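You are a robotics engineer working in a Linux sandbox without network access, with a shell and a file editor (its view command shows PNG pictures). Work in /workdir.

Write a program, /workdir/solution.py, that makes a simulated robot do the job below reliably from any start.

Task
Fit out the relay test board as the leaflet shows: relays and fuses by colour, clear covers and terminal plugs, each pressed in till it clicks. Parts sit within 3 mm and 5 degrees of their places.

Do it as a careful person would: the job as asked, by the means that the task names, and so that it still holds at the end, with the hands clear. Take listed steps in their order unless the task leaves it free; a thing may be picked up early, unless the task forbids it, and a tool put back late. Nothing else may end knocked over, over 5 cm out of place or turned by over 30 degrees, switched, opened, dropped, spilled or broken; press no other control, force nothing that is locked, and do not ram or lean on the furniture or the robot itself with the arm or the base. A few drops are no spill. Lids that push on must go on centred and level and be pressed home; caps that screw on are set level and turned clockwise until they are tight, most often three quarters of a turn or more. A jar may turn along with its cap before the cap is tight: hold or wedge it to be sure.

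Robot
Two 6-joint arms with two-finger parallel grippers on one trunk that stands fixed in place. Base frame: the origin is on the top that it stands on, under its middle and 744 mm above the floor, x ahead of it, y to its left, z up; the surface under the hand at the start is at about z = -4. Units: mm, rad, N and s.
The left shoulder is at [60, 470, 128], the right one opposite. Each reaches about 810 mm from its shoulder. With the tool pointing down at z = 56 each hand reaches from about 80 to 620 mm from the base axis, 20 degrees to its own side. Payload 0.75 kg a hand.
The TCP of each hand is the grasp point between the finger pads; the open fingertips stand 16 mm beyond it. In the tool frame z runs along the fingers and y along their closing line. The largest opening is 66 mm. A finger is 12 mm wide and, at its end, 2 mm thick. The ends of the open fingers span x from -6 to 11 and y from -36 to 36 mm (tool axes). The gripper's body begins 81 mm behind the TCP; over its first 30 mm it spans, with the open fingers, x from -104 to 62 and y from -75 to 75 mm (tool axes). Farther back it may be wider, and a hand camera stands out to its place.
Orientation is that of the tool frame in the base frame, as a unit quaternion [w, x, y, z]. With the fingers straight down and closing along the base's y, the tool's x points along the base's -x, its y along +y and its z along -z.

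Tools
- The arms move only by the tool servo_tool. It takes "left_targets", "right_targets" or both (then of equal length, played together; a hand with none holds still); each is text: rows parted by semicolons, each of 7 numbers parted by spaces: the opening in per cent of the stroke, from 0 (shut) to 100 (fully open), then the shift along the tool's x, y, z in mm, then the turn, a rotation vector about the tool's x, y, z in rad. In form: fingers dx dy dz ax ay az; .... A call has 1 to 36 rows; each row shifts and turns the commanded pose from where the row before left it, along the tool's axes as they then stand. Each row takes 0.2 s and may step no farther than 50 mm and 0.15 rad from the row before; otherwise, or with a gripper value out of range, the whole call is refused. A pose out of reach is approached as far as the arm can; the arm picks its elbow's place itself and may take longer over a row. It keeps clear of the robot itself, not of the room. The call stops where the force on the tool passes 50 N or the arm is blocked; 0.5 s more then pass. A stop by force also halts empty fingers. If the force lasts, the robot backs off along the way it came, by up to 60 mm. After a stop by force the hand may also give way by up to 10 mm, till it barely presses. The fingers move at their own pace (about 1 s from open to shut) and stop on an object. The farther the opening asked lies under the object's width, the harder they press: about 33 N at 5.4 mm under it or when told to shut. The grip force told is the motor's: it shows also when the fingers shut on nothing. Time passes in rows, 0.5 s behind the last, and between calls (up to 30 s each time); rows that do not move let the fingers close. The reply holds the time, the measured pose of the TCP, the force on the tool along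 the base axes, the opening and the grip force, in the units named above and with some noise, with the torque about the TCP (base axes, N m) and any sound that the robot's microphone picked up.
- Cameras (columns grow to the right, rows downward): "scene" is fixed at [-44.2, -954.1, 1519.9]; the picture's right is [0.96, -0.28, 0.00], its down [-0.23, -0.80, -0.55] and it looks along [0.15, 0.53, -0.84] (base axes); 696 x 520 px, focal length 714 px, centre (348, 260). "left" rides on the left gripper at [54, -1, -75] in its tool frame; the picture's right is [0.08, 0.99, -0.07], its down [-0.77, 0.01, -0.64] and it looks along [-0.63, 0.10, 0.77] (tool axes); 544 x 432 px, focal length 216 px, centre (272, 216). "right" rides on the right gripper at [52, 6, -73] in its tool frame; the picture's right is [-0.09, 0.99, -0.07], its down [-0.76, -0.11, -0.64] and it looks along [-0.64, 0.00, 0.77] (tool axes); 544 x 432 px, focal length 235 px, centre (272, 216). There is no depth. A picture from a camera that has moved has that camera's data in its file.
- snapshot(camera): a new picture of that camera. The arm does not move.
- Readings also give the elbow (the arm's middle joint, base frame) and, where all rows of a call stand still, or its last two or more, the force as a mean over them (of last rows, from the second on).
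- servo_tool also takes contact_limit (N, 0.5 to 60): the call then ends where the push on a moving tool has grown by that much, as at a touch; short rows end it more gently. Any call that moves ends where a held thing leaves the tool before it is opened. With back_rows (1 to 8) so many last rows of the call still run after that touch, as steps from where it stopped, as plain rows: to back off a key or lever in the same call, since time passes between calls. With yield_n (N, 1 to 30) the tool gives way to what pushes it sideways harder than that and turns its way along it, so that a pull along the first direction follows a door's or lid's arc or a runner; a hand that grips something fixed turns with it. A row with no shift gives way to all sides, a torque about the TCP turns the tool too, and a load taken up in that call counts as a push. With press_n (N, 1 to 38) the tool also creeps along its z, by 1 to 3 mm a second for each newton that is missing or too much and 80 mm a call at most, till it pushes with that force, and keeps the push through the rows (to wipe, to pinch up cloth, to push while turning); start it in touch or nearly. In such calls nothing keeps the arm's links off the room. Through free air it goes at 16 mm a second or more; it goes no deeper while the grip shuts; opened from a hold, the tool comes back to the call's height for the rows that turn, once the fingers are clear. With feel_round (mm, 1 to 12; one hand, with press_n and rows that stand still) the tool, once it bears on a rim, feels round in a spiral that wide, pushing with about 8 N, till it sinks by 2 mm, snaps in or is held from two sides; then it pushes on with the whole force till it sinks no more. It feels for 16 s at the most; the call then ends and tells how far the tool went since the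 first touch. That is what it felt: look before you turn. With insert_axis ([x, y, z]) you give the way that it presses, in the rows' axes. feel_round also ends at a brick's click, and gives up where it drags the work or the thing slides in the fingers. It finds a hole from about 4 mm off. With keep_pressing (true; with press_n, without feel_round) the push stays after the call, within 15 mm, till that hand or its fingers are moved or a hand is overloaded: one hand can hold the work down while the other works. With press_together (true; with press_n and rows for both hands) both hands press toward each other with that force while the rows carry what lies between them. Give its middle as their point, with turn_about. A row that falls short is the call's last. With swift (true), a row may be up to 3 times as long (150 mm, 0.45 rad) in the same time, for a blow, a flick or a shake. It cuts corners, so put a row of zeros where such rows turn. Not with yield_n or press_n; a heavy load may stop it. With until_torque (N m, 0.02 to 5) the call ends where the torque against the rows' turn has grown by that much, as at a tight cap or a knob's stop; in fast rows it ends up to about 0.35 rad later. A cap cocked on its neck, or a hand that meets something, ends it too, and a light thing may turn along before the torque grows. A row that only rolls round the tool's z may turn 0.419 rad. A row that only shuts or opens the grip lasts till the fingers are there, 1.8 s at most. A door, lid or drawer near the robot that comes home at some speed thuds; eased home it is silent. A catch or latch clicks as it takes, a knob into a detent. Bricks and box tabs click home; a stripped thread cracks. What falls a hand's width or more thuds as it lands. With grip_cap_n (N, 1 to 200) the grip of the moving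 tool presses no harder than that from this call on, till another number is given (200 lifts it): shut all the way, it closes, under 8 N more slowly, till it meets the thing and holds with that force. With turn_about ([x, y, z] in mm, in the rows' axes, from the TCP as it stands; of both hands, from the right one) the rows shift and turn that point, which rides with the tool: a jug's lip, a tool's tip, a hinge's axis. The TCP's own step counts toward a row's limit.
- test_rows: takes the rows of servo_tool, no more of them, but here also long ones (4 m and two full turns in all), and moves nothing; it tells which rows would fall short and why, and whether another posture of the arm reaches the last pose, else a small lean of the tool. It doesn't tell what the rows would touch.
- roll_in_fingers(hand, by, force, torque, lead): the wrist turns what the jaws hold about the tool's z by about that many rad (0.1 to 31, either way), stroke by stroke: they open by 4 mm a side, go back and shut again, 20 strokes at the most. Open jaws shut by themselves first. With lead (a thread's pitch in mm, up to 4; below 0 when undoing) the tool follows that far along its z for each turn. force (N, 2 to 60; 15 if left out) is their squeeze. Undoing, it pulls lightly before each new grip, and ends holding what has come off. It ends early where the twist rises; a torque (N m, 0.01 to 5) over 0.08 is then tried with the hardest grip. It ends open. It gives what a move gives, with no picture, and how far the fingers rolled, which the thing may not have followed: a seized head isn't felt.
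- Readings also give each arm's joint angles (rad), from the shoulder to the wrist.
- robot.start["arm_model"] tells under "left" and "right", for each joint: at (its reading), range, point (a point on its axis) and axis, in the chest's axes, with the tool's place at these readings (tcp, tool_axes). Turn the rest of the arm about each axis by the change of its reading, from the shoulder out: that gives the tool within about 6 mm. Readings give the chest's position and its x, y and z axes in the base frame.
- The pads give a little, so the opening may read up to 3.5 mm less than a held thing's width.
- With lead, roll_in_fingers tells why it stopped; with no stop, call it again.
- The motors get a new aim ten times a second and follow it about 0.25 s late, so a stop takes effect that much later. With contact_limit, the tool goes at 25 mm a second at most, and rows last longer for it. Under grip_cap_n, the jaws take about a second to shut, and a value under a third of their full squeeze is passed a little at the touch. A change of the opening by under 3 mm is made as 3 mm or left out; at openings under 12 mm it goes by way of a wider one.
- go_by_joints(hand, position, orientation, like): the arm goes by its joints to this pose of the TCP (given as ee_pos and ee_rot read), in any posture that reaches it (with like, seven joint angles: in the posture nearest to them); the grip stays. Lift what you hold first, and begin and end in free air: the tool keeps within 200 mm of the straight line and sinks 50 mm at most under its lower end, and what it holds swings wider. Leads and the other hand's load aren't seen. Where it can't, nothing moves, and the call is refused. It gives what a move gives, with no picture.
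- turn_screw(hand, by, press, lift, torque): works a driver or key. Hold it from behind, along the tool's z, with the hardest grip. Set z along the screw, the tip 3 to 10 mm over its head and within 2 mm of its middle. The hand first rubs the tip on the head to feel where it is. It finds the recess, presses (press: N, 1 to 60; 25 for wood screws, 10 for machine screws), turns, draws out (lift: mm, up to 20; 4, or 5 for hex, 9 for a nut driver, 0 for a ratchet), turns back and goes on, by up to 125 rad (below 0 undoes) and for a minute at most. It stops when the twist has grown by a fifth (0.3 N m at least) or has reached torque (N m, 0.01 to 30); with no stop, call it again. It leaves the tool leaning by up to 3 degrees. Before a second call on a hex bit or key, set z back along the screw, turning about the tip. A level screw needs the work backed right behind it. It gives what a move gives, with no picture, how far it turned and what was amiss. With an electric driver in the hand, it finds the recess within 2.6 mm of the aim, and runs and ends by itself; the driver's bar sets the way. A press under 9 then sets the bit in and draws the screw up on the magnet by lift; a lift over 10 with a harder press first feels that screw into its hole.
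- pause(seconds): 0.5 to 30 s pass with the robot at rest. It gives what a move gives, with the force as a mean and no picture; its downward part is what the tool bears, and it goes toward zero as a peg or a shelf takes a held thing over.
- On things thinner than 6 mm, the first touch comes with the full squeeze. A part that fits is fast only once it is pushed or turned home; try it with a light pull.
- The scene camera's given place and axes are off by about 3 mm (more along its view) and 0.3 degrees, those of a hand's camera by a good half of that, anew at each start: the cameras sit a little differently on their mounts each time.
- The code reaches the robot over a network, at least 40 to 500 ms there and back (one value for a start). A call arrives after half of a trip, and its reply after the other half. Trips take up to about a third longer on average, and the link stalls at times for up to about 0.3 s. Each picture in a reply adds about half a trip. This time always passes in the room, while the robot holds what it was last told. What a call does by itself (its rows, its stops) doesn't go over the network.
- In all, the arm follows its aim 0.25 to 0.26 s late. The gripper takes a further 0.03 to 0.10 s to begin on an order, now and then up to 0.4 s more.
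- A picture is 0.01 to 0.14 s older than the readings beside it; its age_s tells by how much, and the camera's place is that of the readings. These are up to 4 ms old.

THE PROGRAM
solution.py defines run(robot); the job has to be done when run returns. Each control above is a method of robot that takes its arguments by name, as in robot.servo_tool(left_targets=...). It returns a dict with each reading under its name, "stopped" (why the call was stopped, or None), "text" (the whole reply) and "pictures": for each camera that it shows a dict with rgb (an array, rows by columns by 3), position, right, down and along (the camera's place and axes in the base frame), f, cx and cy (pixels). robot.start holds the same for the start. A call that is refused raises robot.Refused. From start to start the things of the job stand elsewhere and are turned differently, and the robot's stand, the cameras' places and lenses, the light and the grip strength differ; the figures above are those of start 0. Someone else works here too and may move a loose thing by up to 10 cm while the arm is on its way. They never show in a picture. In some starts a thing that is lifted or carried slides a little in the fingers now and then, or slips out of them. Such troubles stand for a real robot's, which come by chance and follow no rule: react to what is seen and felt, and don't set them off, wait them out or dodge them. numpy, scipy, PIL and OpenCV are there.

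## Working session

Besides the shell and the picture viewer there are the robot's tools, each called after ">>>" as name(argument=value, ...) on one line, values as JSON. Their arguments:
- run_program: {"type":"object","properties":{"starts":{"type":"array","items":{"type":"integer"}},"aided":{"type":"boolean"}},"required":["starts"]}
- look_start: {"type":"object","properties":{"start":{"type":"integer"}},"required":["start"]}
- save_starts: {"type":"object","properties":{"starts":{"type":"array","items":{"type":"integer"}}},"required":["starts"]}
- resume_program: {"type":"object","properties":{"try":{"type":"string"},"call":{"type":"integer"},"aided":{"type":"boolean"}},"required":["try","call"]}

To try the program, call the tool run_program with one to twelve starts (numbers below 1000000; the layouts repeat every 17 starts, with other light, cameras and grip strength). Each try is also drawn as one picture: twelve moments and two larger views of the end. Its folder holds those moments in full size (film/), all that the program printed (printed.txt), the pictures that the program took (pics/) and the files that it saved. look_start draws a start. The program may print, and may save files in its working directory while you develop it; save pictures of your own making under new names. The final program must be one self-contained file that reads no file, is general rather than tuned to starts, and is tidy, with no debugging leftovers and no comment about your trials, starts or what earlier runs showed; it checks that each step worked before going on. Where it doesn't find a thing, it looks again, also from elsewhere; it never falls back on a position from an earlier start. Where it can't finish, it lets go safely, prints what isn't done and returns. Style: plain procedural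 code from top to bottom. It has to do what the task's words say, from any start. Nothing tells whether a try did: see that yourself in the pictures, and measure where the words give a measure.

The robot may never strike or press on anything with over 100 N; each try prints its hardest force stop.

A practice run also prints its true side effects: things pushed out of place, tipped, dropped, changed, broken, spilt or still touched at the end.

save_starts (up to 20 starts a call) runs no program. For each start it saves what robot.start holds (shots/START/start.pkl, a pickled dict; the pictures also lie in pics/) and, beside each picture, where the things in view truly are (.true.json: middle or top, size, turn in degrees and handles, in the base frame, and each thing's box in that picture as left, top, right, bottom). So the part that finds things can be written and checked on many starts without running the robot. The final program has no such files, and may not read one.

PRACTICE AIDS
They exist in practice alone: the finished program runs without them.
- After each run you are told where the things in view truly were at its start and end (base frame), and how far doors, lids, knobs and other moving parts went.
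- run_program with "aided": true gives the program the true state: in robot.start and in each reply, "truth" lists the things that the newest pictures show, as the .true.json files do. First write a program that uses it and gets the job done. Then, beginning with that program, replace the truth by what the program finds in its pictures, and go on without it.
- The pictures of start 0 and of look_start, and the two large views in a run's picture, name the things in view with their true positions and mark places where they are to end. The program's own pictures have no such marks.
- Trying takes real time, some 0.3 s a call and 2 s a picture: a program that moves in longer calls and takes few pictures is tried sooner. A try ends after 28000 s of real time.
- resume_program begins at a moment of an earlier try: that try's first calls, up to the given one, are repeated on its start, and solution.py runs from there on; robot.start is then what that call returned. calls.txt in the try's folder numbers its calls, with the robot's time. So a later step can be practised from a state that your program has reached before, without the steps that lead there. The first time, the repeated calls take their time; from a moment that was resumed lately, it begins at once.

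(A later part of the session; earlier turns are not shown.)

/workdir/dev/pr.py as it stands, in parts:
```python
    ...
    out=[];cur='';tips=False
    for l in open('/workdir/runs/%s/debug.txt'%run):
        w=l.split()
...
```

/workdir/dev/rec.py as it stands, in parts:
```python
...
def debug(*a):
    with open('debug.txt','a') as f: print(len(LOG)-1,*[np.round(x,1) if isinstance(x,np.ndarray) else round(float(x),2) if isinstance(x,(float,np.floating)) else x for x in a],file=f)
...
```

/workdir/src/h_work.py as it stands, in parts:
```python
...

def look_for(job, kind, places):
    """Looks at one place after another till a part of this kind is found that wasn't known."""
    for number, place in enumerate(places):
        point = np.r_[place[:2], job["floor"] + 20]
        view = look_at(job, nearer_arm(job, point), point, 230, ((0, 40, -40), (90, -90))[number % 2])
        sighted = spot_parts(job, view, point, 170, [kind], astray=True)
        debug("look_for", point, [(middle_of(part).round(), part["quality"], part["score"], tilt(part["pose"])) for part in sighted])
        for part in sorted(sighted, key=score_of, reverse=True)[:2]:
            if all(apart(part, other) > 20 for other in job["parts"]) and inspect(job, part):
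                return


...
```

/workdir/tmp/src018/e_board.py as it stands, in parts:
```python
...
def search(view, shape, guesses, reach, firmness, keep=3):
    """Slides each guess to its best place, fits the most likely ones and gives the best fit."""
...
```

>>> run_program(starts=[19,32,27,20,22,25,26,28,29,30,33,41], aided=true)

```text
start 19: the program ran to its end; ended at 3376 s after 1285 calls; force stops 1, the hardest at 50 N; side effects: none; picture: runs/019_start19/film.png
truly, at the start (base frame, mm): blue relay middle [329.0, 369.0, 19.0], turned 166.0 degrees; yellow relay middle [320.0, 314.0, 19.0], turned 35.0 degrees; yellow relay middle [284.0, 256.0, 19.0], turned 10.0 degrees; blue relay middle [272.0, 209.0, 19.0], turned 156.0 degrees; relay cover middle [410.0, 368.0, 19.0], turned 100.0 degrees; relay cover middle [369.0, 312.0, 19.0], turned -81.0 degrees; relay cover middle [375.0, 253.0, 19.0], turned 98.0 degrees; relay cover middle [366.0, 185.0, 19.0], turned -60.0 degrees; red fuse middle [189.0, -188.0, 16.0], turned -73.0 degrees; red fuse middle [203.0, -236.0, 16.0], turned -73.0 degrees; blue fuse middle [174.0, -140.0, 16.0], turned -73.0 degrees; red fuse middle [218.0, -283.0, 16.0], turned -73.0 degrees; terminal plug middle [89.0, -167.0, 13.0], turned -73.0 degrees; terminal plug middle [104.0, -214.0, 13.0], turned -73.0 degrees; terminal plug middle [140.0, -263.0, 12.0], turned -82.0 degrees; terminal plug middle [154.0, -302.0, 12.0], turned -66.0 degrees
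truly, at the end (base frame, mm): blue relay middle [307.0, 90.0, 37.0], turned -99.0 degrees; yellow relay middle [291.0, -8.0, 37.0], turned -99.0 degrees; yellow relay middle [299.0, 41.0, 37.0], turned -100.0 degrees; blue relay middle [283.0, -58.0, 37.0], turned -99.0 degrees; relay cover middle [307.0, 91.0, 43.0], turned 81.0 degrees; relay cover middle [299.0, 42.0, 43.0], turned -100.0 degrees; relay cover middle [291.0, -8.0, 43.0], turned 81.0 degrees; relay cover middle [283.0, -57.0, 43.0], turned 81.0 degrees; red fuse middle [267.0, 97.0, 31.0], turned 80.0 degrees; red fuse middle [243.0, -50.0, 31.0], turned -99.0 degrees; blue fuse middle [251.0, -1.0, 31.0], turned -99.0 degrees; red fuse middle [259.0, 48.0, 31.0], turned -99.0 degrees; terminal plug middle [86.0, -168.0, 13.0], turned -73.0 degrees; terminal plug middle [215.0, 4.0, 28.0], turned -99.0 degrees; terminal plug middle [231.0, 103.0, 28.0], turned -99.0 degrees; terminal plug middle [223.0, 54.0, 28.0], turned -99.0 degrees
dev time limit

start 32: the program ran to its end; ended at 2485 s after 1265 calls; force stops 0; side effects: none; picture: runs/019_start32/film.png
truly, at the start (base frame, mm): blue relay middle [425.0, -382.0, 17.0], turned -105.0 degrees; yellow relay middle [426.0, -328.0, 17.0], turned -70.0 degrees; yellow relay middle [424.0, -268.0, 17.0], turned 114.0 degrees; blue relay middle [432.0, -446.0, 17.0], turned 117.0 degrees; relay cover middle [335.0, -441.0, 17.0], turned -79.0 degrees; relay cover middle [345.0, -392.0, 17.0], turned 86.0 degrees; relay cover middle [357.0, -338.0, 17.0], turned -78.0 degrees; relay cover middle [347.0, -274.0, 17.0], turned -83.0 degrees; red fuse middle [195.0, 235.0, 15.0], turned 94.0 degrees; red fuse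 middle [192.0, 289.0, 15.0], turned 94.0 degrees; blue fuse middle [198.0, 180.0, 15.0], turned 94.0 degrees; red fuse middle [188.0, 344.0, 15.0], turned 94.0 degrees; terminal plug middle [295.0, 186.0, 11.0], turned 94.0 degrees; terminal plug middle [271.0, 239.0, 11.0], turned 106.0 degrees; terminal plug middle [288.0, 295.0, 11.0], turned 94.0 degrees; terminal plug middle [285.0, 350.0, 11.0], turned 94.0 degrees
truly, at the end (base frame, mm): blue relay middle [289.0, 32.0, 37.0], turned -76.0 degrees; yellow relay middle [302.0, -22.0, 37.0], turned -77.0 degrees; yellow relay middle [315.0, -75.0, 38.0], turned -76.0 degrees; blue relay middle [328.0, -128.0, 37.0], turned -76.0 degrees; relay cover middle [289.0, 31.0, 44.0], turned -76.0 degrees; relay cover middle [302.0, -22.0, 44.0], turned -77.0 degrees; relay cover middle [315.0, -75.0, 44.0], turned 104.0 degrees; relay cover middle [329.0, -128.0, 44.0], turned 104.0 degrees; red fuse middle [285.0, -138.0, 31.0], turned 104.0 degrees; red fuse middle [259.0, -32.0, 31.0], turned -75.0 degrees; blue fuse middle [272.0, -85.0, 31.0], turned 104.0 degrees; red fuse middle [246.0, 21.0, 31.0], turned 104.0 degrees; terminal plug middle [247.0, -148.0, 27.0], turned -76.0 degrees; terminal plug middle [221.0, -42.0, 27.0], turned -76.0 degrees; terminal plug middle [208.0, 11.0, 27.0], turned -76.0 degrees; terminal plug middle [234.0, -95.0, 27.0], turned -76.0 degrees
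All parts are fitted.

start 27: the program ran to its end; ended at 2893 s after 1186 calls; force stops 1, the hardest at 61 N; side effects: none; picture: runs/019_start27/film.png
truly, at the start (base frame, mm): blue relay middle [195.0, 247.0, 21.0], turned 35.0 degrees; yellow relay middle [226.0, 207.0, 21.0], turned 32.0 degrees; yellow relay middle [215.0, 296.0, 21.0], turned -28.0 degrees; blue relay middle [218.0, 144.0, 21.0], turned 137.0 degrees; relay cover middle [287.0, 320.0, 21.0], turned 114.0 degrees; relay cover middle [288.0, 265.0, 21.0], turned 179.0 degrees; relay cover middle [319.0, 204.0, 21.0], turned -31.0 degrees; relay cover middle [311.0, 152.0, 21.0], turned -133.0 degrees; red fuse middle [377.0, -349.0, 18.0], turned -93.0 degrees; red fuse middle [374.0, -399.0, 18.0], turned -93.0 degrees; blue fuse middle [379.0, -298.0, 18.0], turned -93.0 degrees; red fuse middle [372.0, -450.0, 18.0], turned -93.0 degrees; terminal plug middle [289.0, -293.0, 15.0], turned -93.0 degrees; terminal plug middle [287.0, -344.0, 15.0], turned -93.0 degrees; terminal plug middle [284.0, -395.0, 15.0], turned -93.0 degrees; terminal plug middle [299.0, -436.0, 15.0], turned -88.0 degrees
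truly, at the end (base frame, mm): blue relay middle [352.0, -141.0, 39.0], turned -83.0 degrees; yellow relay middle [346.0, -91.0, 39.0], turned -84.0 degrees; yellow relay middle [339.0, 0.0, 37.0], turned 6.0 degrees; blue relay middle [350.0, -419.0, 19.0], turned -130.0 degrees; relay cover middle [288.0, 319.0, 21.0], turned 114.0 degrees; relay cover middle [346.0, -91.0, 45.0], turned 96.0 degrees; relay cover middle [351.0, -141.0, 45.0], turned 97.0 degrees; red fuse middle [293.0, 6.0, 34.0], turned -84.0 degrees; red fuse middle [180.0, 5.0, 2.0], turned 136.0 degrees; blue fuse middle [305.0, -95.0, 34.0], turned -84.0 degrees; red fuse middle [299.0, -44.0, 34.0], turned -84.0 degrees; terminal plug middle [288.0, -293.0, 15.0], turned -93.0 degrees; terminal plug middle [286.0, -344.0, 15.0], turned -93.0 degrees; terminal plug middle [283.0, -395.0, 15.0], turned -93.0 degrees; terminal plug middle [298.0, -436.0, 15.0], turned -88.0 degrees; drink bottle middle [161.0, -226.0, 111.0], turned -79.0 degrees
dev time limit

start 20: the program ran to its end; ended at 3126 s after 1284 calls; force stops 0; side effects: none; picture: runs/019_start20/film.png
truly, at the start (base frame, mm): blue relay middle [261.0, 277.0, 16.0], turned -89.0 degrees; yellow relay middle [303.0, 437.0, 16.0], turned -113.0 degrees; yellow relay middle [287.0, 382.0, 16.0], turned 64.0 degrees; blue relay middle [297.0, 326.0, 16.0], turned -111.0 degrees; relay cover middle [411.0, 407.0, 16.0], turned 19.0 degrees; relay cover middle [381.0, 359.0, 16.0], turned -14.0 degrees; relay cover middle [371.0, 305.0, 16.0], turned 102.0 degrees; relay cover middle [372.0, 246.0, 16.0], turned -12.0 degrees; red fuse middle [180.0, -229.0, 12.0], turned 38.0 degrees; red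 fuse middle [163.0, -275.0, 13.0], turned -126.0 degrees; blue fuse middle [222.0, -195.0, 13.0], turned -126.0 degrees; red fuse middle [134.0, -315.0, 13.0], turned -126.0 degrees; terminal plug middle [151.0, -142.0, 10.0], turned -126.0 degrees; terminal plug middle [121.0, -183.0, 10.0], turned -126.0 degrees; terminal plug middle [92.0, -223.0, 10.0], turned -126.0 degrees; terminal plug middle [62.0, -263.0, 10.0], turned -126.0 degrees
truly, at the end (base frame, mm): blue relay middle [333.0, 129.0, 34.0], turned -102.0 degrees; yellow relay middle [313.0, 31.0, 34.0], turned -102.0 degrees; yellow relay middle [323.0, 79.0, 34.0], turned -103.0 degrees; blue relay middle [303.0, -18.0, 34.0], turned -101.0 degrees; relay cover middle [333.0, 128.0, 40.0], turned -102.0 degrees; relay cover middle [323.0, 80.0, 40.0], turned -102.0 degrees; relay cover middle [313.0, 31.0, 40.0], turned 78.0 degrees; relay cover middle [303.0, -18.0, 40.0], turned -101.0 degrees; red fuse middle [283.0, 88.0, 28.0], turned 78.0 degrees; red fuse middle [263.0, -10.0, 28.0], turned -102.0 degrees; blue fuse middle [273.0, 39.0, 28.0], turned 79.0 degrees; red fuse middle [294.0, 136.0, 28.0], turned 78.0 degrees; terminal plug middle [258.0, 144.0, 25.0], turned -102.0 degrees; terminal plug middle [248.0, 95.0, 25.0], turned -102.0 degrees; terminal plug middle [238.0, 46.0, 25.0], turned -101.0 degrees; terminal plug middle [228.0, -3.0, 25.0], turned -102.0 degrees
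All parts are fitted.

start 22: the program ran to its end; ended at 1030 s after 606 calls; force stops 1, the hardest at 50 N; side effects: none; picture: runs/019_start22/film.png
truly, at the start (base frame, mm): blue relay middle [217.0, -205.0, 14.0], turned 72.0 degrees; yellow relay middle [213.0, -263.0, 14.0], turned -38.0 degrees; yellow relay middle [204.0, -372.0, 14.0], turned -108.0 degrees; blue relay middle [197.0, -316.0, 14.0], turned -31.0 degrees; relay cover middle [304.0, -218.0, 14.0], turned -127.0 degrees; relay cover middle [309.0, -271.0, 14.0], turned 75.0 degrees; relay cover middle [295.0, -324.0, 14.0], turned 120.0 degrees; relay cover middle [275.0, -387.0, 14.0], turned 86.0 degrees; red fuse middle [376.0, 318.0, 12.0], turned -95.0 degrees; red fuse middle [372.0, 264.0, 12.0], turned -95.0 degrees; blue fuse middle [381.0, 373.0, 12.0], turned -95.0 degrees; red fuse middle [367.0, 209.0, 12.0], turned -95.0 degrees; terminal plug middle [284.0, 381.0, 8.0], turned -95.0 degrees; terminal plug middle [280.0, 326.0, 8.0], turned -95.0 degrees; terminal plug middle [275.0, 272.0, 8.0], turned -95.0 degrees; terminal plug middle [270.0, 218.0, 8.0], turned -95.0 degrees
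truly, at the end (base frame, mm): blue relay middle [313.0, -86.0, 34.0], turned -90.0 degrees; yellow relay middle [313.0, 23.0, 34.0], turned -90.0 degrees; yellow relay middle [313.0, -32.0, 34.0], turned -90.0 degrees; blue relay middle [313.0, 77.0, 35.0], turned -89.0 degrees; relay cover middle [313.0, 77.0, 41.0], turned -89.0 degrees; relay cover middle [313.0, 22.0, 41.0], turned -90.0 degrees; relay cover middle [313.0, -32.0, 41.0], turned -90.0 degrees; relay cover middle [313.0, -87.0, 41.0], turned -90.0 degrees; red fuse middle [268.0, 22.0, 28.0], turned -90.0 degrees; red fuse middle [268.0, -87.0, 28.0], turned 91.0 degrees; blue fuse middle [268.0, -33.0, 28.0], turned -90.0 degrees; red fuse middle [268.0, 77.0, 28.0], turned -90.0 degrees; terminal plug middle [229.0, -87.0, 25.0], turned -90.0 degrees; terminal plug middle [229.0, 77.0, 25.0], turned -90.0 degrees; terminal plug middle [229.0, -33.0, 25.0], turned -90.0 degrees; terminal plug middle [229.0, 22.0, 25.0], turned -90.0 degrees
All parts are fitted.

start 25: the program ran to its end; ended at 1358 s after 664 calls; force stops 0; side effects: none; picture: runs/019_start25/film.png
truly, at the start (base frame, mm): blue relay middle [231.0, 224.0, 16.0], turned -146.0 degrees; yellow relay middle [226.0, 292.0, 16.0], turned 111.0 degrees; yellow relay middle [248.0, 144.0, 16.0], turned 39.0 degrees; blue relay middle [202.0, 337.0, 16.0], turned -137.0 degrees; relay cover middle [328.0, 350.0, 16.0], turned 103.0 degrees; relay cover middle [326.0, 289.0, 16.0], turned -155.0 degrees; relay cover middle [333.0, 231.0, 16.0], turned -160.0 degrees; relay cover middle [340.0, 173.0, 16.0], turned 3.0 degrees; red fuse middle [343.0, -315.0, 13.0], turned -100.0 degrees; red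 fuse middle [333.0, -372.0, 13.0], turned -100.0 degrees; blue fuse middle [353.0, -259.0, 13.0], turned -100.0 degrees; red fuse middle [323.0, -428.0, 13.0], turned -100.0 degrees; terminal plug middle [253.0, -242.0, 9.0], turned -100.0 degrees; terminal plug middle [243.0, -298.0, 9.0], turned -100.0 degrees; terminal plug middle [233.0, -354.0, 9.0], turned -100.0 degrees; terminal plug middle [223.0, -410.0, 9.0], turned -100.0 degrees
truly, at the end (base frame, mm): blue relay middle [296.0, -112.0, 37.0], turned -97.0 degrees; yellow relay middle [302.0, -55.0, 37.0], turned -97.0 degrees; yellow relay middle [309.0, 1.0, 37.0], turned -97.0 degrees; blue relay middle [316.0, 58.0, 37.0], turned -97.0 degrees; relay cover middle [316.0, 58.0, 44.0], turned -97.0 degrees; relay cover middle [309.0, 2.0, 44.0], turned 83.0 degrees; relay cover middle [302.0, -55.0, 44.0], turned -97.0 degrees; relay cover middle [296.0, -112.0, 44.0], turned 83.0 degrees; red fuse middle [263.0, 8.0, 30.0], turned -96.0 degrees; red fuse middle [250.0, -105.0, 30.0], turned -97.0 degrees; blue fuse middle [256.0, -49.0, 30.0], turned -96.0 degrees; red fuse middle [270.0, 64.0, 30.0], turned 83.0 degrees; terminal plug middle [222.0, 12.0, 27.0], turned -97.0 degrees; terminal plug middle [229.0, 69.0, 27.0], turned -97.0 degrees; terminal plug middle [265.0, 35.0, 54.0], turned -75.0 degrees; terminal plug middle [215.0, -45.0, 27.0], turned -97.0 degrees
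Not fitted: green plug 4

start 26: the program ran to its end; ended at 2165 s after 837 calls; force stops 0; side effects: none; picture: runs/019_start26/film.png
truly, at the start (base frame, mm): blue relay middle [271.0, 204.0, 24.0], turned 126.0 degrees; yellow relay middle [246.0, 375.0, 24.0], turned -143.0 degrees; yellow relay middle [272.0, 263.0, 24.0], turned 93.0 degrees; blue relay middle [262.0, 310.0, 24.0], turned 98.0 degrees; relay cover middle [348.0, 373.0, 23.0], turned -67.0 degrees; relay cover middle [353.0, 319.0, 23.0], turned 95.0 degrees; relay cover middle [338.0, 264.0, 23.0], turned -67.0 degrees; relay cover middle [370.0, 205.0, 23.0], turned 116.0 degrees; red fuse middle [404.0, -290.0, 21.0], turned -70.0 degrees; red fuse middle [413.0, -358.0, 20.0], turned 95.0 degrees; blue fuse middle [370.0, -233.0, 20.0], turned 100.0 degrees; red fuse middle [444.0, -400.0, 21.0], turned -70.0 degrees; terminal plug middle [287.0, -270.0, 17.0], turned -70.0 degrees; terminal plug middle [307.0, -325.0, 17.0], turned -70.0 degrees; terminal plug middle [327.0, -380.0, 17.0], turned -70.0 degrees; terminal plug middle [347.0, -435.0, 17.0], turned -70.0 degrees
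truly, at the end (base frame, mm): blue relay middle [310.0, 56.0, 45.0], turned -84.0 degrees; yellow relay middle [323.0, -60.0, 46.0], turned -83.0 degrees; yellow relay middle [316.0, -2.0, 45.0], turned -84.0 degrees; blue relay middle [329.0, -118.0, 45.0], turned -83.0 degrees; relay cover middle [310.0, 56.0, 52.0], turned -84.0 degrees; relay cover middle [316.0, -2.0, 52.0], turned -84.0 degrees; relay cover middle [323.0, -60.0, 52.0], turned 97.0 degrees; relay cover middle [329.0, -118.0, 52.0], turned -84.0 degrees; red fuse middle [269.0, -7.0, 39.0], turned -84.0 degrees; red fuse middle [262.0, 52.0, 39.0], turned 97.0 degrees; blue fuse middle [275.0, -65.0, 39.0], turned 96.0 degrees; red fuse middle [282.0, -123.0, 39.0], turned -84.0 degrees; terminal plug middle [233.0, -70.0, 35.0], turned -84.0 degrees; terminal plug middle [227.0, -12.0, 35.0], turned -84.0 degrees; terminal plug middle [240.0, -128.0, 35.0], turned -84.0 degrees; terminal plug middle [221.0, 46.0, 35.0], turned -84.0 degrees
All parts are fitted.

start 28: the program ran to its end; ended at 3112 s after 1296 calls; force stops 0; side effects: rb fuse3 was dropped, not set down; picture: runs/019_start28/film.png
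truly, at the start (base frame, mm): blue relay middle [198.0, 241.0, 22.0], turned -26.0 degrees; yellow relay middle [176.0, 308.0, 22.0], turned -173.0 degrees; yellow relay middle [192.0, 136.0, 22.0], turned 77.0 degrees; blue relay middle [201.0, 180.0, 22.0], turned 71.0 degrees; relay cover middle [279.0, 314.0, 22.0], turned 11.0 degrees; relay cover middle [285.0, 256.0, 22.0], turned 5.0 degrees; relay cover middle [292.0, 198.0, 22.0], turned 14.0 degrees; relay cover middle [298.0, 139.0, 22.0], turned -100.0 degrees; red fuse middle [374.0, -317.0, 19.0], turned -83.0 degrees; red fuse middle [368.0, -387.0, 18.0], turned 112.0 degrees; blue fuse middle [367.0, -259.0, 19.0], turned -83.0 degrees; red fuse middle [388.0, -433.0, 19.0], turned -83.0 degrees; terminal plug middle [264.0, -272.0, 15.0], turned -83.0 degrees; terminal plug middle [271.0, -330.0, 15.0], turned -83.0 degrees; terminal plug middle [278.0, -387.0, 15.0], turned -83.0 degrees; terminal plug middle [285.0, -445.0, 15.0], turned -83.0 degrees
truly, at the end (base frame, mm): blue relay middle [335.0, -149.0, 44.0], turned -82.0 degrees; yellow relay middle [328.0, -91.0, 43.0], turned -83.0 degrees; yellow relay middle [320.0, -33.0, 44.0], turned -83.0 degrees; blue relay middle [192.0, 124.0, 18.0], turned -91.0 degrees; relay cover middle [278.0, 306.0, 22.0], turned 12.0 degrees; relay cover middle [320.0, -33.0, 50.0], turned 97.0 degrees; relay cover middle [328.0, -91.0, 50.0], turned 97.0 degrees; relay cover middle [335.0, -148.0, 50.0], turned 98.0 degrees; red fuse middle [266.0, 19.0, 37.0], turned -83.0 degrees; red fuse middle [273.0, -38.0, 36.0], turned 98.0 degrees; blue fuse middle [333.0, -272.0, 16.0], turned 95.0 degrees; red fuse middle [288.0, -154.0, 36.0],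 turned -83.0 degrees; terminal plug middle [232.0, -44.0, 33.0], turned -83.0 degrees; terminal plug middle [246.0, -160.0, 33.0], turned -83.0 degrees; terminal plug middle [239.0, -102.0, 33.0], turned -83.0 degrees; terminal plug middle [224.0, 13.0, 33.0], turned -82.0 degrees
Not fitted: blue relay 1, clear cover 1, blue fuse 3

start 29: the program ran to its end; ended at 3005 s after 1464 calls; force stops 11, the hardest at 56 N; side effects: rb relay4 is still touched; picture: runs/019_start29/film.png
truly, at the start (base frame, mm): blue relay middle [232.0, 386.0, 19.0], turned 149.0 degrees; yellow relay middle [262.0, 329.0, 19.0], turned -96.0 degrees; yellow relay middle [272.0, 216.0, 19.0], turned 14.0 degrees; blue relay middle [238.0, 270.0, 19.0], turned 79.0 degrees; relay cover middle [340.0, 387.0, 19.0], turned 65.0 degrees; relay cover middle [360.0, 333.0, 19.0], turned 97.0 degrees; relay cover middle [353.0, 281.0, 19.0], turned 4.0 degrees; relay cover middle [374.0, 221.0, 19.0], turned -96.0 degrees; red fuse middle [231.0, -182.0, 16.0], turned -41.0 degrees; red fuse middle [269.0, -215.0, 16.0], turned -41.0 degrees; blue fuse middle [193.0, -149.0, 16.0], turned -41.0 degrees; red fuse middle [308.0, -249.0, 16.0], turned -41.0 degrees; terminal plug middle [134.0, -217.0, 13.0], turned -41.0 degrees; terminal plug middle [172.0, -250.0, 13.0], turned -41.0 degrees; terminal plug middle [210.0, -283.0, 13.0], turned -41.0 degrees; terminal plug middle [249.0, -317.0, 13.0], turned -41.0 degrees
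truly, at the end (base frame, mm): blue relay middle [330.0, -27.0, 37.0], turned -83.0 degrees; yellow relay middle [163.0, 52.0, 15.0], turned -91.0 degrees; yellow relay middle [316.0, 83.0, 36.0], turned -131.0 degrees; blue relay middle [163.0, -7.0, 10.0], turned 160.0 degrees; relay cover middle [340.0, 387.0, 19.0], turned 65.0 degrees; relay cover middle [360.0, 333.0, 19.0], turned 97.0 degrees; relay cover middle [352.0, 281.0, 19.0], turned 4.0 degrees; relay cover middle [331.0, -27.0, 43.0], turned -82.0 degrees; red fuse middle [290.0, -32.0, 31.0], turned -82.0 degrees; red fuse middle [270.0, 119.0, 31.0], turned 97.0 degrees; blue fuse middle [283.0, 18.0, 31.0], turned -83.0 degrees; red fuse middle [276.0, 69.0, 31.0], turned 97.0 degrees; terminal plug middle [247.0, 13.0, 28.0], turned -82.0 degrees; terminal plug middle [233.0, 114.0, 28.0], turned -82.0 degrees; terminal plug middle [253.0, -37.0, 28.0], turned -83.0 degrees; terminal plug middle [240.0, 64.0, 28.0], turned -82.0 degrees
dev time limit

start 30: the program ran to its end; ended at 1383 s after 675 calls; force stops 1, the hardest at 50 N; side effects: none; picture: runs/019_start30/film.png
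truly, at the start (base frame, mm): blue relay middle [105.0, 316.0, 19.0], turned 163.0 degrees; yellow relay middle [97.0, 252.0, 19.0], turned -44.0 degrees; yellow relay middle [106.0, 200.0, 19.0], turned -83.0 degrees; blue relay middle [134.0, 145.0, 19.0], turned 10.0 degrees; relay cover middle [194.0, 346.0, 19.0], turned -8.0 degrees; relay cover middle [211.0, 290.0, 19.0], turned 26.0 degrees; relay cover middle [214.0, 233.0, 19.0], turned 135.0 degrees; relay cover middle [229.0, 180.0, 19.0], turned -173.0 degrees; red fuse middle [356.0, -270.0, 16.0], turned -81.0 degrees; red fuse middle [364.0, -320.0, 16.0], turned 99.0 degrees; blue fuse middle [349.0, -220.0, 16.0], turned -81.0 degrees; red fuse middle [372.0, -370.0, 16.0], turned -81.0 degrees; terminal plug middle [261.0, -234.0, 13.0], turned -81.0 degrees; terminal plug middle [268.0, -284.0, 13.0], turned -81.0 degrees; terminal plug middle [276.0, -333.0, 13.0], turned -81.0 degrees; terminal plug middle [283.0, -383.0, 13.0], turned -81.0 degrees
truly, at the end (base frame, mm): blue relay middle [254.0, -101.0, 37.0], turned -78.0 degrees; yellow relay middle [244.0, -53.0, 37.0], turned -78.0 degrees; yellow relay middle [234.0, -3.0, 37.0], turned -78.0 degrees; blue relay middle [224.0, 46.0, 37.0], turned -79.0 degrees; relay cover middle [224.0, 46.0, 43.0], turned 101.0 degrees; relay cover middle [234.0, -3.0, 43.0], turned -78.0 degrees; relay cover middle [244.0, -52.0, 43.0], turned -79.0 degrees; relay cover middle [254.0, -101.0, 43.0], turned 102.0 degrees; red fuse middle [194.0, -11.0, 31.0], turned -79.0 degrees; red fuse middle [184.0, 38.0, 31.0], turned 102.0 degrees; blue fuse middle [204.0, -60.0, 31.0], turned -79.0 degrees; red fuse middle [213.0, -109.0, 32.0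], turned -78.0 degrees; terminal plug middle [148.0, 31.0, 28.0], turned -79.0 degrees; terminal plug middle [178.0, -117.0, 28.0], turned -79.0 degrees; terminal plug middle [168.0, -67.0, 28.0], turned -78.0 degrees; terminal plug middle [158.0, -18.0, 28.0], turned -79.0 degrees
All parts are fitted.

start 33: the program ran to its end; ended at 2347 s after 916 calls; force stops 0; side effects: none; picture: runs/019_start33/film.png
truly, at the start (base frame, mm): blue relay middle [167.0, 163.0, 20.0], turned 151.0 degrees; yellow relay middle [170.0, 220.0, 20.0], turned 27.0 degrees; yellow relay middle [154.0, 286.0, 20.0], turned 32.0 degrees; blue relay middle [152.0, 342.0, 20.0], turned 86.0 degrees; relay cover middle [224.0, 359.0, 20.0], turned -19.0 degrees; relay cover middle [232.0, 301.0, 20.0], turned -101.0 degrees; relay cover middle [245.0, 249.0, 20.0], turned -113.0 degrees; relay cover middle [275.0, 193.0, 20.0], turned 105.0 degrees; red fuse middle [343.0, -218.0, 18.0], turned -79.0 degrees; red fuse middle [353.0, -270.0, 18.0], turned -79.0 degrees; blue fuse middle [333.0, -166.0, 18.0], turned -79.0 degrees; red fuse middle [355.0, -339.0, 17.0], turned 114.0 degrees; terminal plug middle [240.0, -183.0, 14.0], turned -79.0 degrees; terminal plug middle [250.0, -235.0, 14.0], turned -79.0 degrees; terminal plug middle [260.0, -287.0, 14.0], turned -79.0 degrees; terminal plug middle [270.0, -339.0, 14.0], turned -79.0 degrees
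truly, at the end (base frame, mm): blue relay middle [255.0, 93.0, 40.0], turned -77.0 degrees; yellow relay middle [279.0, -10.0, 40.0], turned -77.0 degrees; yellow relay middle [267.0, 41.0, 40.0], turned -76.0 degrees; blue relay middle [291.0, -62.0, 40.0], turned -77.0 degrees; relay cover middle [255.0, 93.0, 46.0], turned 103.0 degrees; relay cover middle [267.0, 42.0, 46.0], turned -76.0 degrees; relay cover middle [279.0, -10.0, 46.0], turned 103.0 degrees; relay cover middle [291.0, -62.0, 46.0], turned 103.0 degrees; red fuse middle [225.0, 32.0, 33.0], turned -77.0 degrees; red fuse middle [249.0, -71.0, 33.0], turned -77.0 degrees; blue fuse middle [237.0, -20.0, 33.0], turned -77.0 degrees; red fuse middle [213.0, 83.0, 34.0], turned -77.0 degrees; terminal plug middle [175.0, 75.0, 30.0], turned -77.0 degrees; terminal plug middle [103.0, -179.0, 5.0], turned -144.0 degrees; terminal plug middle [187.0, 23.0, 30.0], turned -77.0 degrees; terminal plug middle [200.0, -29.0, 30.0], turned -77.0 degrees
Not fitted: green plug 4

start 41: the program ran to its end; ended at 1376 s after 698 calls; force stops 0; side effects: none; picture: runs/019_start41/film.png
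truly, at the start (base frame, mm): blue relay middle [334.0, -428.0, 18.0], turned 16.0 degrees; yellow relay middle [321.0, -376.0, 18.0], turned 27.0 degrees; yellow relay middle [344.0, -252.0, 18.0], turned -42.0 degrees; blue relay middle [346.0, -309.0, 18.0], turned -26.0 degrees; relay cover middle [218.0, -419.0, 18.0], turned 4.0 degrees; relay cover middle [220.0, -351.0, 18.0], turned -100.0 degrees; relay cover middle [237.0, -307.0, 18.0], turned 82.0 degrees; relay cover middle [224.0, -248.0, 18.0], turned 180.0 degrees; red fuse middle [248.0, 212.0, 15.0], turned 92.0 degrees; red fuse middle [246.0, 265.0, 15.0], turned 92.0 degrees; blue fuse middle [250.0, 159.0, 15.0], turned 92.0 degrees; red fuse middle [245.0, 318.0, 15.0], turned 92.0 degrees; terminal plug middle [345.0, 162.0, 11.0], turned 92.0 degrees; terminal plug middle [343.0, 215.0, 11.0], turned 92.0 degrees; terminal plug middle [341.0, 268.0, 11.0], turned 92.0 degrees; terminal plug middle [339.0, 321.0, 11.0], turned 92.0 degrees
truly, at the end (base frame, mm): blue relay middle [291.0, -119.0, 37.0], turned -90.0 degrees; yellow relay middle [291.0, -12.0, 37.0], turned -90.0 degrees; yellow relay middle [291.0, -65.0, 37.0], turned -90.0 degrees; blue relay middle [290.0, 41.0, 38.0], turned -89.0 degrees; relay cover middle [291.0, 41.0, 43.0], turned -89.0 degrees; relay cover middle [291.0, -13.0, 43.0], turned -90.0 degrees; relay cover middle [291.0, -66.0, 43.0], turned -90.0 degrees; relay cover middle [291.0, -119.0, 43.0], turned -90.0 degrees; red fuse middle [248.0, -13.0, 31.0], turned 90.0 degrees; red fuse middle [248.0, 40.0, 31.0], turned 90.0 degrees; blue fuse middle [248.0, -66.0, 31.0], turned -90.0 degrees; red fuse middle [248.0, -120.0, 31.0], turned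 90.0 degrees; terminal plug middle [209.0, 40.0, 27.0], turned -90.0 degrees; terminal plug middle [209.0, -13.0, 27.0], turned -90.0 degrees; terminal plug middle [209.0, -66.0, 27.0], turned -90.0 degrees; terminal plug middle [210.0, -119.0, 27.0], turned -90.0 degrees
All parts are fitted.
```

```bash
cd /workdir
cat > dev/st.py <<'E'
# st.py RUN [from to] : short story; routine fits are one word
import sys,re
run=sys.argv[1];lo,hi=(int(sys.argv[2]),int(sys.argv[3])) if len(sys.argv)>2 else (0,99999)
eps=[]
for l in open('/workdir/runs/%s/debug.txt'%run):
    w=l.split();k=int(w[0]);T=l[l.index('T:')+2:].strip() if 'T:' in l else ''
    if w[1]=='===': eps.append([k,w[3][0]+w[4][0]+w[5],[],False])
    if not eps: continue
    e=eps[-1];s=None;odd=True
    if w[1]=='inspect':
        m=re.findall(r'-?\d+\.\d+(?:e-?\d+)?',l.split('T:')[0]);odd=w[2]=='True' or not m
        s='i(%s|%s)'%('%.2f y%d t%d'%(float(m[1]),float(m[2]),float(m[3])) if m else '-',T) if odd else 'i'
    elif w[1]=='plan': m=re.search(r"\('(.)\w+', \((.*?)\)\)",l);s='P%.0f%s%s%s'%(float(w[2]),m[1],m[2].replace(' ',''),'' if 'seat' in l else '>rest');odd='seat' not in l
    elif w[1]=='near': odd=False;s='n%.2f'%float(w[2]) if float(w[2])<0.3 else None
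    elif w[1]=='grip': odd=False;s='g%.0f/%.0f'%(float(w[2]),float(w[3])) if not -6<float(w[2])-float(w[3])<2.5 else None
    elif w[1]=='gauge': s='.';odd=False
    elif w[1]=='look_for': s='L%d'%l.count('array')
    elif w[1]=='DROP': s='DROP'+str([int(float(x)) for x in re.findall(r'-?\d+\.\d*',l)]).replace(' ','')
    elif w[1] in('LOST','SLID','BIAS','REFUSED'): s=w[1]
    elif w[1]=='!' and 'stopped' in l: s='STOP'
    elif w[1]=='!' and 'heard' in l: s=' '.join(re.findall('snap|pop|thud',l));odd=s!='snap'
    if s: e[2].append(s);e[3]|=odd or e[2].count('.')>7
out=''
for k,n,s,odd in eps:
    if lo<=k<=hi: out+=('\n%d %s: %s\n'%(k,n,re.sub(r'(L0 ){3,}',lambda m:'L0x%d '%(len(m[0])//3),' '.join(s).replace('. ','.')+' ')) if odd else n+' ')
print(run,out.replace('\n\n','\n'))
E
for s in 19 20 32; do python dev/st.py 019_start$s | cut -c1-330; done
```

```text
019_start19 br4 
77 br1: i P0l0,0 ...BIAS ....BIAS ....BIAS ....BIAS . 
138 br1: i(1.02 y-44 t0|rel 142 51 15 y-45 t0) P0l0,0 ..snap 
167 yr3: i P0l0,0 DROP[305,57,120] LOST L1 i(0.75 y-9 t168|rel 231 -23 33 y52 t52) 
193 yr3: i(0.75 y174 t167|rel 283 -58 37 y-9 t0) 
199 yr3: i P11l270,0 ....snap L2 i(1.05 y51 t52|rel 231 -23 33 y52 t52) 
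249 yr2: i(1.04 y50 t52|rel 231 -23 33 y52 t52) P9r180,0 ...snap 
cc4 cc3 cc2 cc1 bf3 
435 rf1: i P13r0,45 DROP[270,45,150] LOST L1 i(1.12 y144 t87|fus 234 34 27 y-122 t89) 
461 rf1: i(1.00 y-35 t88|fus 234 34 27 y-122 t89) P105l90,-45 LOST L2 i(1.14 y166 t87|fus 241 23 27 y-12 t90) 
484 rf1: i(1.09 y166 t89|fus 241 23 27 y-12 t90) P133l270,-45 STOP LOST L1 i(1.09 y-13 t87|fus 241 23 27 y-12 t90) 
511 rf1: i(1.11 y165 t89|fus 241 23 27 y-12 t90) P100l90,45 LOST L1 i(1.16 y165 t87|fus 241 23 27 y-104 t90) 
533 rf1: i(1.10 y164 t89|fus 241 23 27 y-104 t90) P100l90,45 LOST L2 i(1.08 y165 t87|fus 241 23 27 y-104 t90) 
555 rf1: i(1.16 y164 t89|fus 241 23 27 y-104 t90) P100l90,45 SLID ....snap 
rf2 rf4 gp1 
685 gp2: i(-|plu 103 -216 13 y17 t4) L1 i(0.89 y18 t2|plu 103 -216 13 y17 t4) 
697 gp2: i(-|plu 103 -216 13 y17 t4) L1 i(0.86 y-162 t89|plu 88 -168 13 y17 t4) 
712 gp2: i P0r0,0 n0.07 LOST L1 i(1.12 y87 t90|plu 162 -267 8 y-13 t90) 
730 gp2: i(1.10 y101 t91|plu 162 -267 8 y-13 t90) P40r180,-45>rest 
757 gp2: i(0.88 y132 t3|plu 291 -156 8 y133 t0) P0r0,0 ...snap 
789 gp3: i(-|plu 88 -168 13 y17 t4) L0 L1 i(-|plu 88 -168 13 y17 t4) L0 L1 i(-|rel 283 -58 37 y-9 t0) L0x4 L1 i(-|plu 88 -168 13 y17 t4) L3 i(0.86 y164 t56|rel 291 -8 37 y-9 t0) 
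851 gp3: i(-|rel 283 -58 37 y-9 t0) L4 i(-|bot 476 -323 109 y107 t0) i(-|rel 283 -58 37 y-9 t0) L2 i(-|rel 283 -58 37 y-9 t0) i(0.94 y179 t102|rel 283 -58 37 y-9 t0) 
890 gp3: i(-|rel 283 -58 37 y-9 t0) L2 i(-|rel 291 -8 37 y-9 t0) i(-|rel 283 -58 37 y-9 t0) L2 i(-|rel 283 -58 37 y-9 t0) i(-|rel 283 -58 37 y-9 t0) L0x6 L1 i(0.87 y-158 t92|plu 88 -168 13 y17 t4) 
957 gp3: i(-|plu 88 -168 13 y17 t4) L0x3 L1 i(0.86 y172 t162|rel 283 -58 37 y-9 t0) 
981 gp3: i(-|rel 283 -58 37 y-9 t0) L4 i(-|rel 283 -58 37 y-9 t0) i(-|bot 476 -323 109 y107 t0) L1 i(-|rel 283 -58 37 y-9 t0) L0 L2 i(-|rel 283 -58 37 y-9 t0) i(-|rel 291 -8 37 y-9 t0) L0x4 L1 i(-|plu 88 -168 13 y17 t4) L1 i(-|rel 283 -58 37 y-9 t0) L0x6 L1 i(0.86 y-161 t91|plu 103 -216 13 y17 t4) 
1092 gp3: i(0.89 y-161 t88|plu 103 -216 13 y17 t4) P44r270,45>rest n0.23 n0.20 n0.26 g22/15 LOST L0 L1 i(-|plu 101 -217 13 y17 t4) L0 L1 i(-|rel 283 -58 37 y-9 t0) L0x4 L1 i(-|plu 87 -169 13 y17 t4) L2 i(-|rel 283 -58 37 y-9 t0) i(-|rel 283 -58 37 y-9 t0) L0x6 L1 i(0.89 y18 t3|plu 101 -217 13 y17 t4) 
1202 gp3: i(0.87 y21 t10|plu 101 -217 13 y17 t4) P0r0,0 .....snap L0x6 L1 i(-|plu 86 -168 13 y17 t4) L1 i(-|rel 283 -58 37 y-9 t0) L1 

019_start20 br4 br1 yr3 
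136 yr2: i P2l180,0 ..SLID . 
yr2 cc4 cc3 
267 cc2: i P1l0,0 DROP[360,153,116] LOST L1 i(1.78 y178 t89|cov 431 273 17 y88 t154) 
292 cc2: i(1.80 y178 t89|cov 431 273 17 y88 t154) P54l180,135>rest g14/30 LOST L3 i(1.75 y-72 t90|cov 438 265 12 y123 t180) 
322 cc2: i(1.73 y-2 t90|cov 438 265 12 y123 t180) P41l0,90>rest 
346 cc2: i(1.68 y89 t0|rel 333 129 34 y-12 t0) P1l0,0 DROP[405,142,55] LOST L3 i(1.74 y67 t89|rel 333 129 34 y-12 t0) 
372 cc2: i(1.70 y87 t0|rel 333 129 34 y-12 t0) P1l0,0 ....BIAS ....BIAS ....BIAS . 
427 cc2: i(1.66 y179 t0|cov 411 85 12 y-180 t180) P1l0,0 ....BIAS ....BIAS ....BIAS . 
483 cc2: i(1.62 y0 t0|cov 410 84 12 y-180 t180) P3l180,0 n0.05 LOST L3 i(1.82 y172 t179|cov 454 24 12 y173 t180) 
505 cc2: i(1.82 y173 t179|cov 454 24 12 y173 t180) P110l0,135>rest 
535 cc2: i(1.70 y-102 t88|cov 171 82 12 y-44 t90) P17l0,45 ....BIAS ....BIAS ....BIAS . 
594 cc2: i(1.77 y102 t90|cov 169 80 12 y135 t180) P40l0,-90>rest 
618 cc2: i(1.71 y0 t1|cov 170 81 12 y-180 t180) P1l0,0 ....BIAS ....BIAS ....BIAS . 
674 cc2: i(1.65 y179 t0|cov 411 85 12 y0 t180) P1l0,0 ....BIAS ....BIAS ....BIAS . 
728 cc2: i(1.65 y0 t0|cov 411 85 12 y0 t180) P3l180,0 ....BIAS ....BIAS ....BIAS . 
784 cc2: i(1.71 y0 t179|cov 409 85 12 y0 t180) P64l90,-135>rest 
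817 cc2: i(1.60 y89 t11|cov 372 248 13 y-107 t90) P1l0,0 g35/30 LOST L1 i(1.60 y178 t89|cov 368 248 13 y-108 t90) 
843 cc2: i(1.59 y-2 t89|cov 368 248 13 y-108 t90) P18l0,45 g36/30 LOST L1 i(1.72 y-21 t89|cov 365 244 13 y-109 t90) 
872 cc2: i(1.74 y158 t90|cov 365 244 13 y-109 t90) P22l90,45 ...snap 
cc1 bf3 
955 rf1: i P37r0,22>rest 
979 rf1: i(0.67 y118 t67|fus 285 -134 -3 y-134 t88) P8l0,-22 n0.20 n0.19 g0/27 LOST L2 i(-|fus 296 -127 -3 y-143 t88) i(-|fus 296 -127 -3 y-143 t88) L1 i(1.35 y-157 t73|fus 296 -127 -3 y-143 t88) 
1024 rf1: i P20r0,0>rest 
1048 rf1: i(0.94 y-143 t78|fus 152 -37 -3 y-180 t88) P16l0,45 ...snap 
rf2 
1109 rf4: i(1.33 y-73 t90|fus 296 -127 -3 y-143 t88) P84r0,90>rest 
1137 rf4: i(1.32 y121 t84|fus 169 81 -3 y-90 t88) P17l180,-45 ...snap 
gp1 gp2 gp3 gp4 
019_start32 br1 br4 yr2 
126 yr3: i P1r0,12 DROP[419,-264,92] LOST L1 i(1.17 y-108 t97|rel 415 -348 13 y69 t97) 
150 yr3: i(1.14 y-109 t97|rel 415 -348 13 y69 t97) P21r180,45 ..snap 
cc1 cc2 cc3 cc4 
294 bf3: i P20l0,0>rest 
317 bf3: i(1.22 y-7 t127|fus 123 50 -3 y179 t88) P45l0,90>rest n0.15 LOST L1 i(1.30 y-159 t92|fus 123 50 -3 y179 t88) 
346 bf3: i(1.30 y-169 t92|fus 123 50 -3 y179 t88) P39l0,-90>rest 
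374 bf3: i(1.30 y14 t93|fus 108 79 -3 y-180 t88) P19r0,45 ...snap 
409 rf4: i P20l0,0>rest DROP[191,295,106] LOST L1 i(0.83 y88 t98|fus 156 362 14 y-96 t180) 
445 rf4: i P20l0,0>rest 
466 rf4: i(1.32 y-174 t92|fus 125 80 -3 y179 t88) P39l180,45>rest n0.27 
495 rf4: i(0.82 y142 t66|fus 147 -32 -3 y45 t88) P60l270,-32 n0.28 g0/9 LOST L1 i(1.26 y28 t91|fus 147 -32 -3 y45 t88) 
526 rf4: i P20l0,0>rest 
549 rf4: i(1.14 y174 t146|fus 124 80 -3 y-180 t88) P44r180,135>rest n0.28 SLID 
610 rf4: i(0.91 y37 t86|fus 199 -214 -3 y97 t88) P66r180,45 SLID .SLID ...SLID ........SLID . 
674 rf4: i(1.32 y73 t90|fus 175 -173 -3 y177 t88) P40r0,45 ...snap 
706 rf2: i(1.27 y-25 t90|fus 147 -32 -3 y45 t88) P36r0,90>rest 
736 rf2: i(0.89 y-94 t19|fus 156 362 14 y-96 t180) 
783 rf1: i(0.82 y88 t97|fus 156 362 14 y-96 t180) 
806 rf1: i(0.94 y86 t23|fus 156 362 14 y-96 t180) 
856 rf2: i(1.01 y88 t107|fus 156 362 14 y-96 t180) 
878 rf2: i(1.21 y127 t91|fus 166 -160 -3 y-180 t88) P17r0,45 ..snap 
908 rf1: i(0.93 y84 t5|fus 156 362 14 y-96 t180) 
953 rf1: i(0.96 y87 t129|fus 156 362 14 y-96 t180) P189l90,90>rest n0.29 SLID 
999 rf1: i(1.10 y-39 t91|fus 126 -57 8 y140 t90) P82r90,-45>rest 
1025 rf1: i(1.21 y-136 t133|fus 145 -31 -3 y-135 t88) P69r180,90>rest n0.16 LOST L1 i(1.27 y151 t90|fus 145 -31 -3 y-135 t88) 
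1058 gp4: i P12l270,-22 .....BIAS ....BIAS ..snap 
1108 gp3: i P8l270,-12 .....BIAS ...snap 
gp2 gp1 
1205 rf1: i(1.26 y-12 t91|fus 145 -31 -3 y-135 t88) P43r0,90>rest 
1234 rf1: i(1.20 y26 t90|fus 167 -159 -3 y0 t88) P21r0,-45 ..snap 
```

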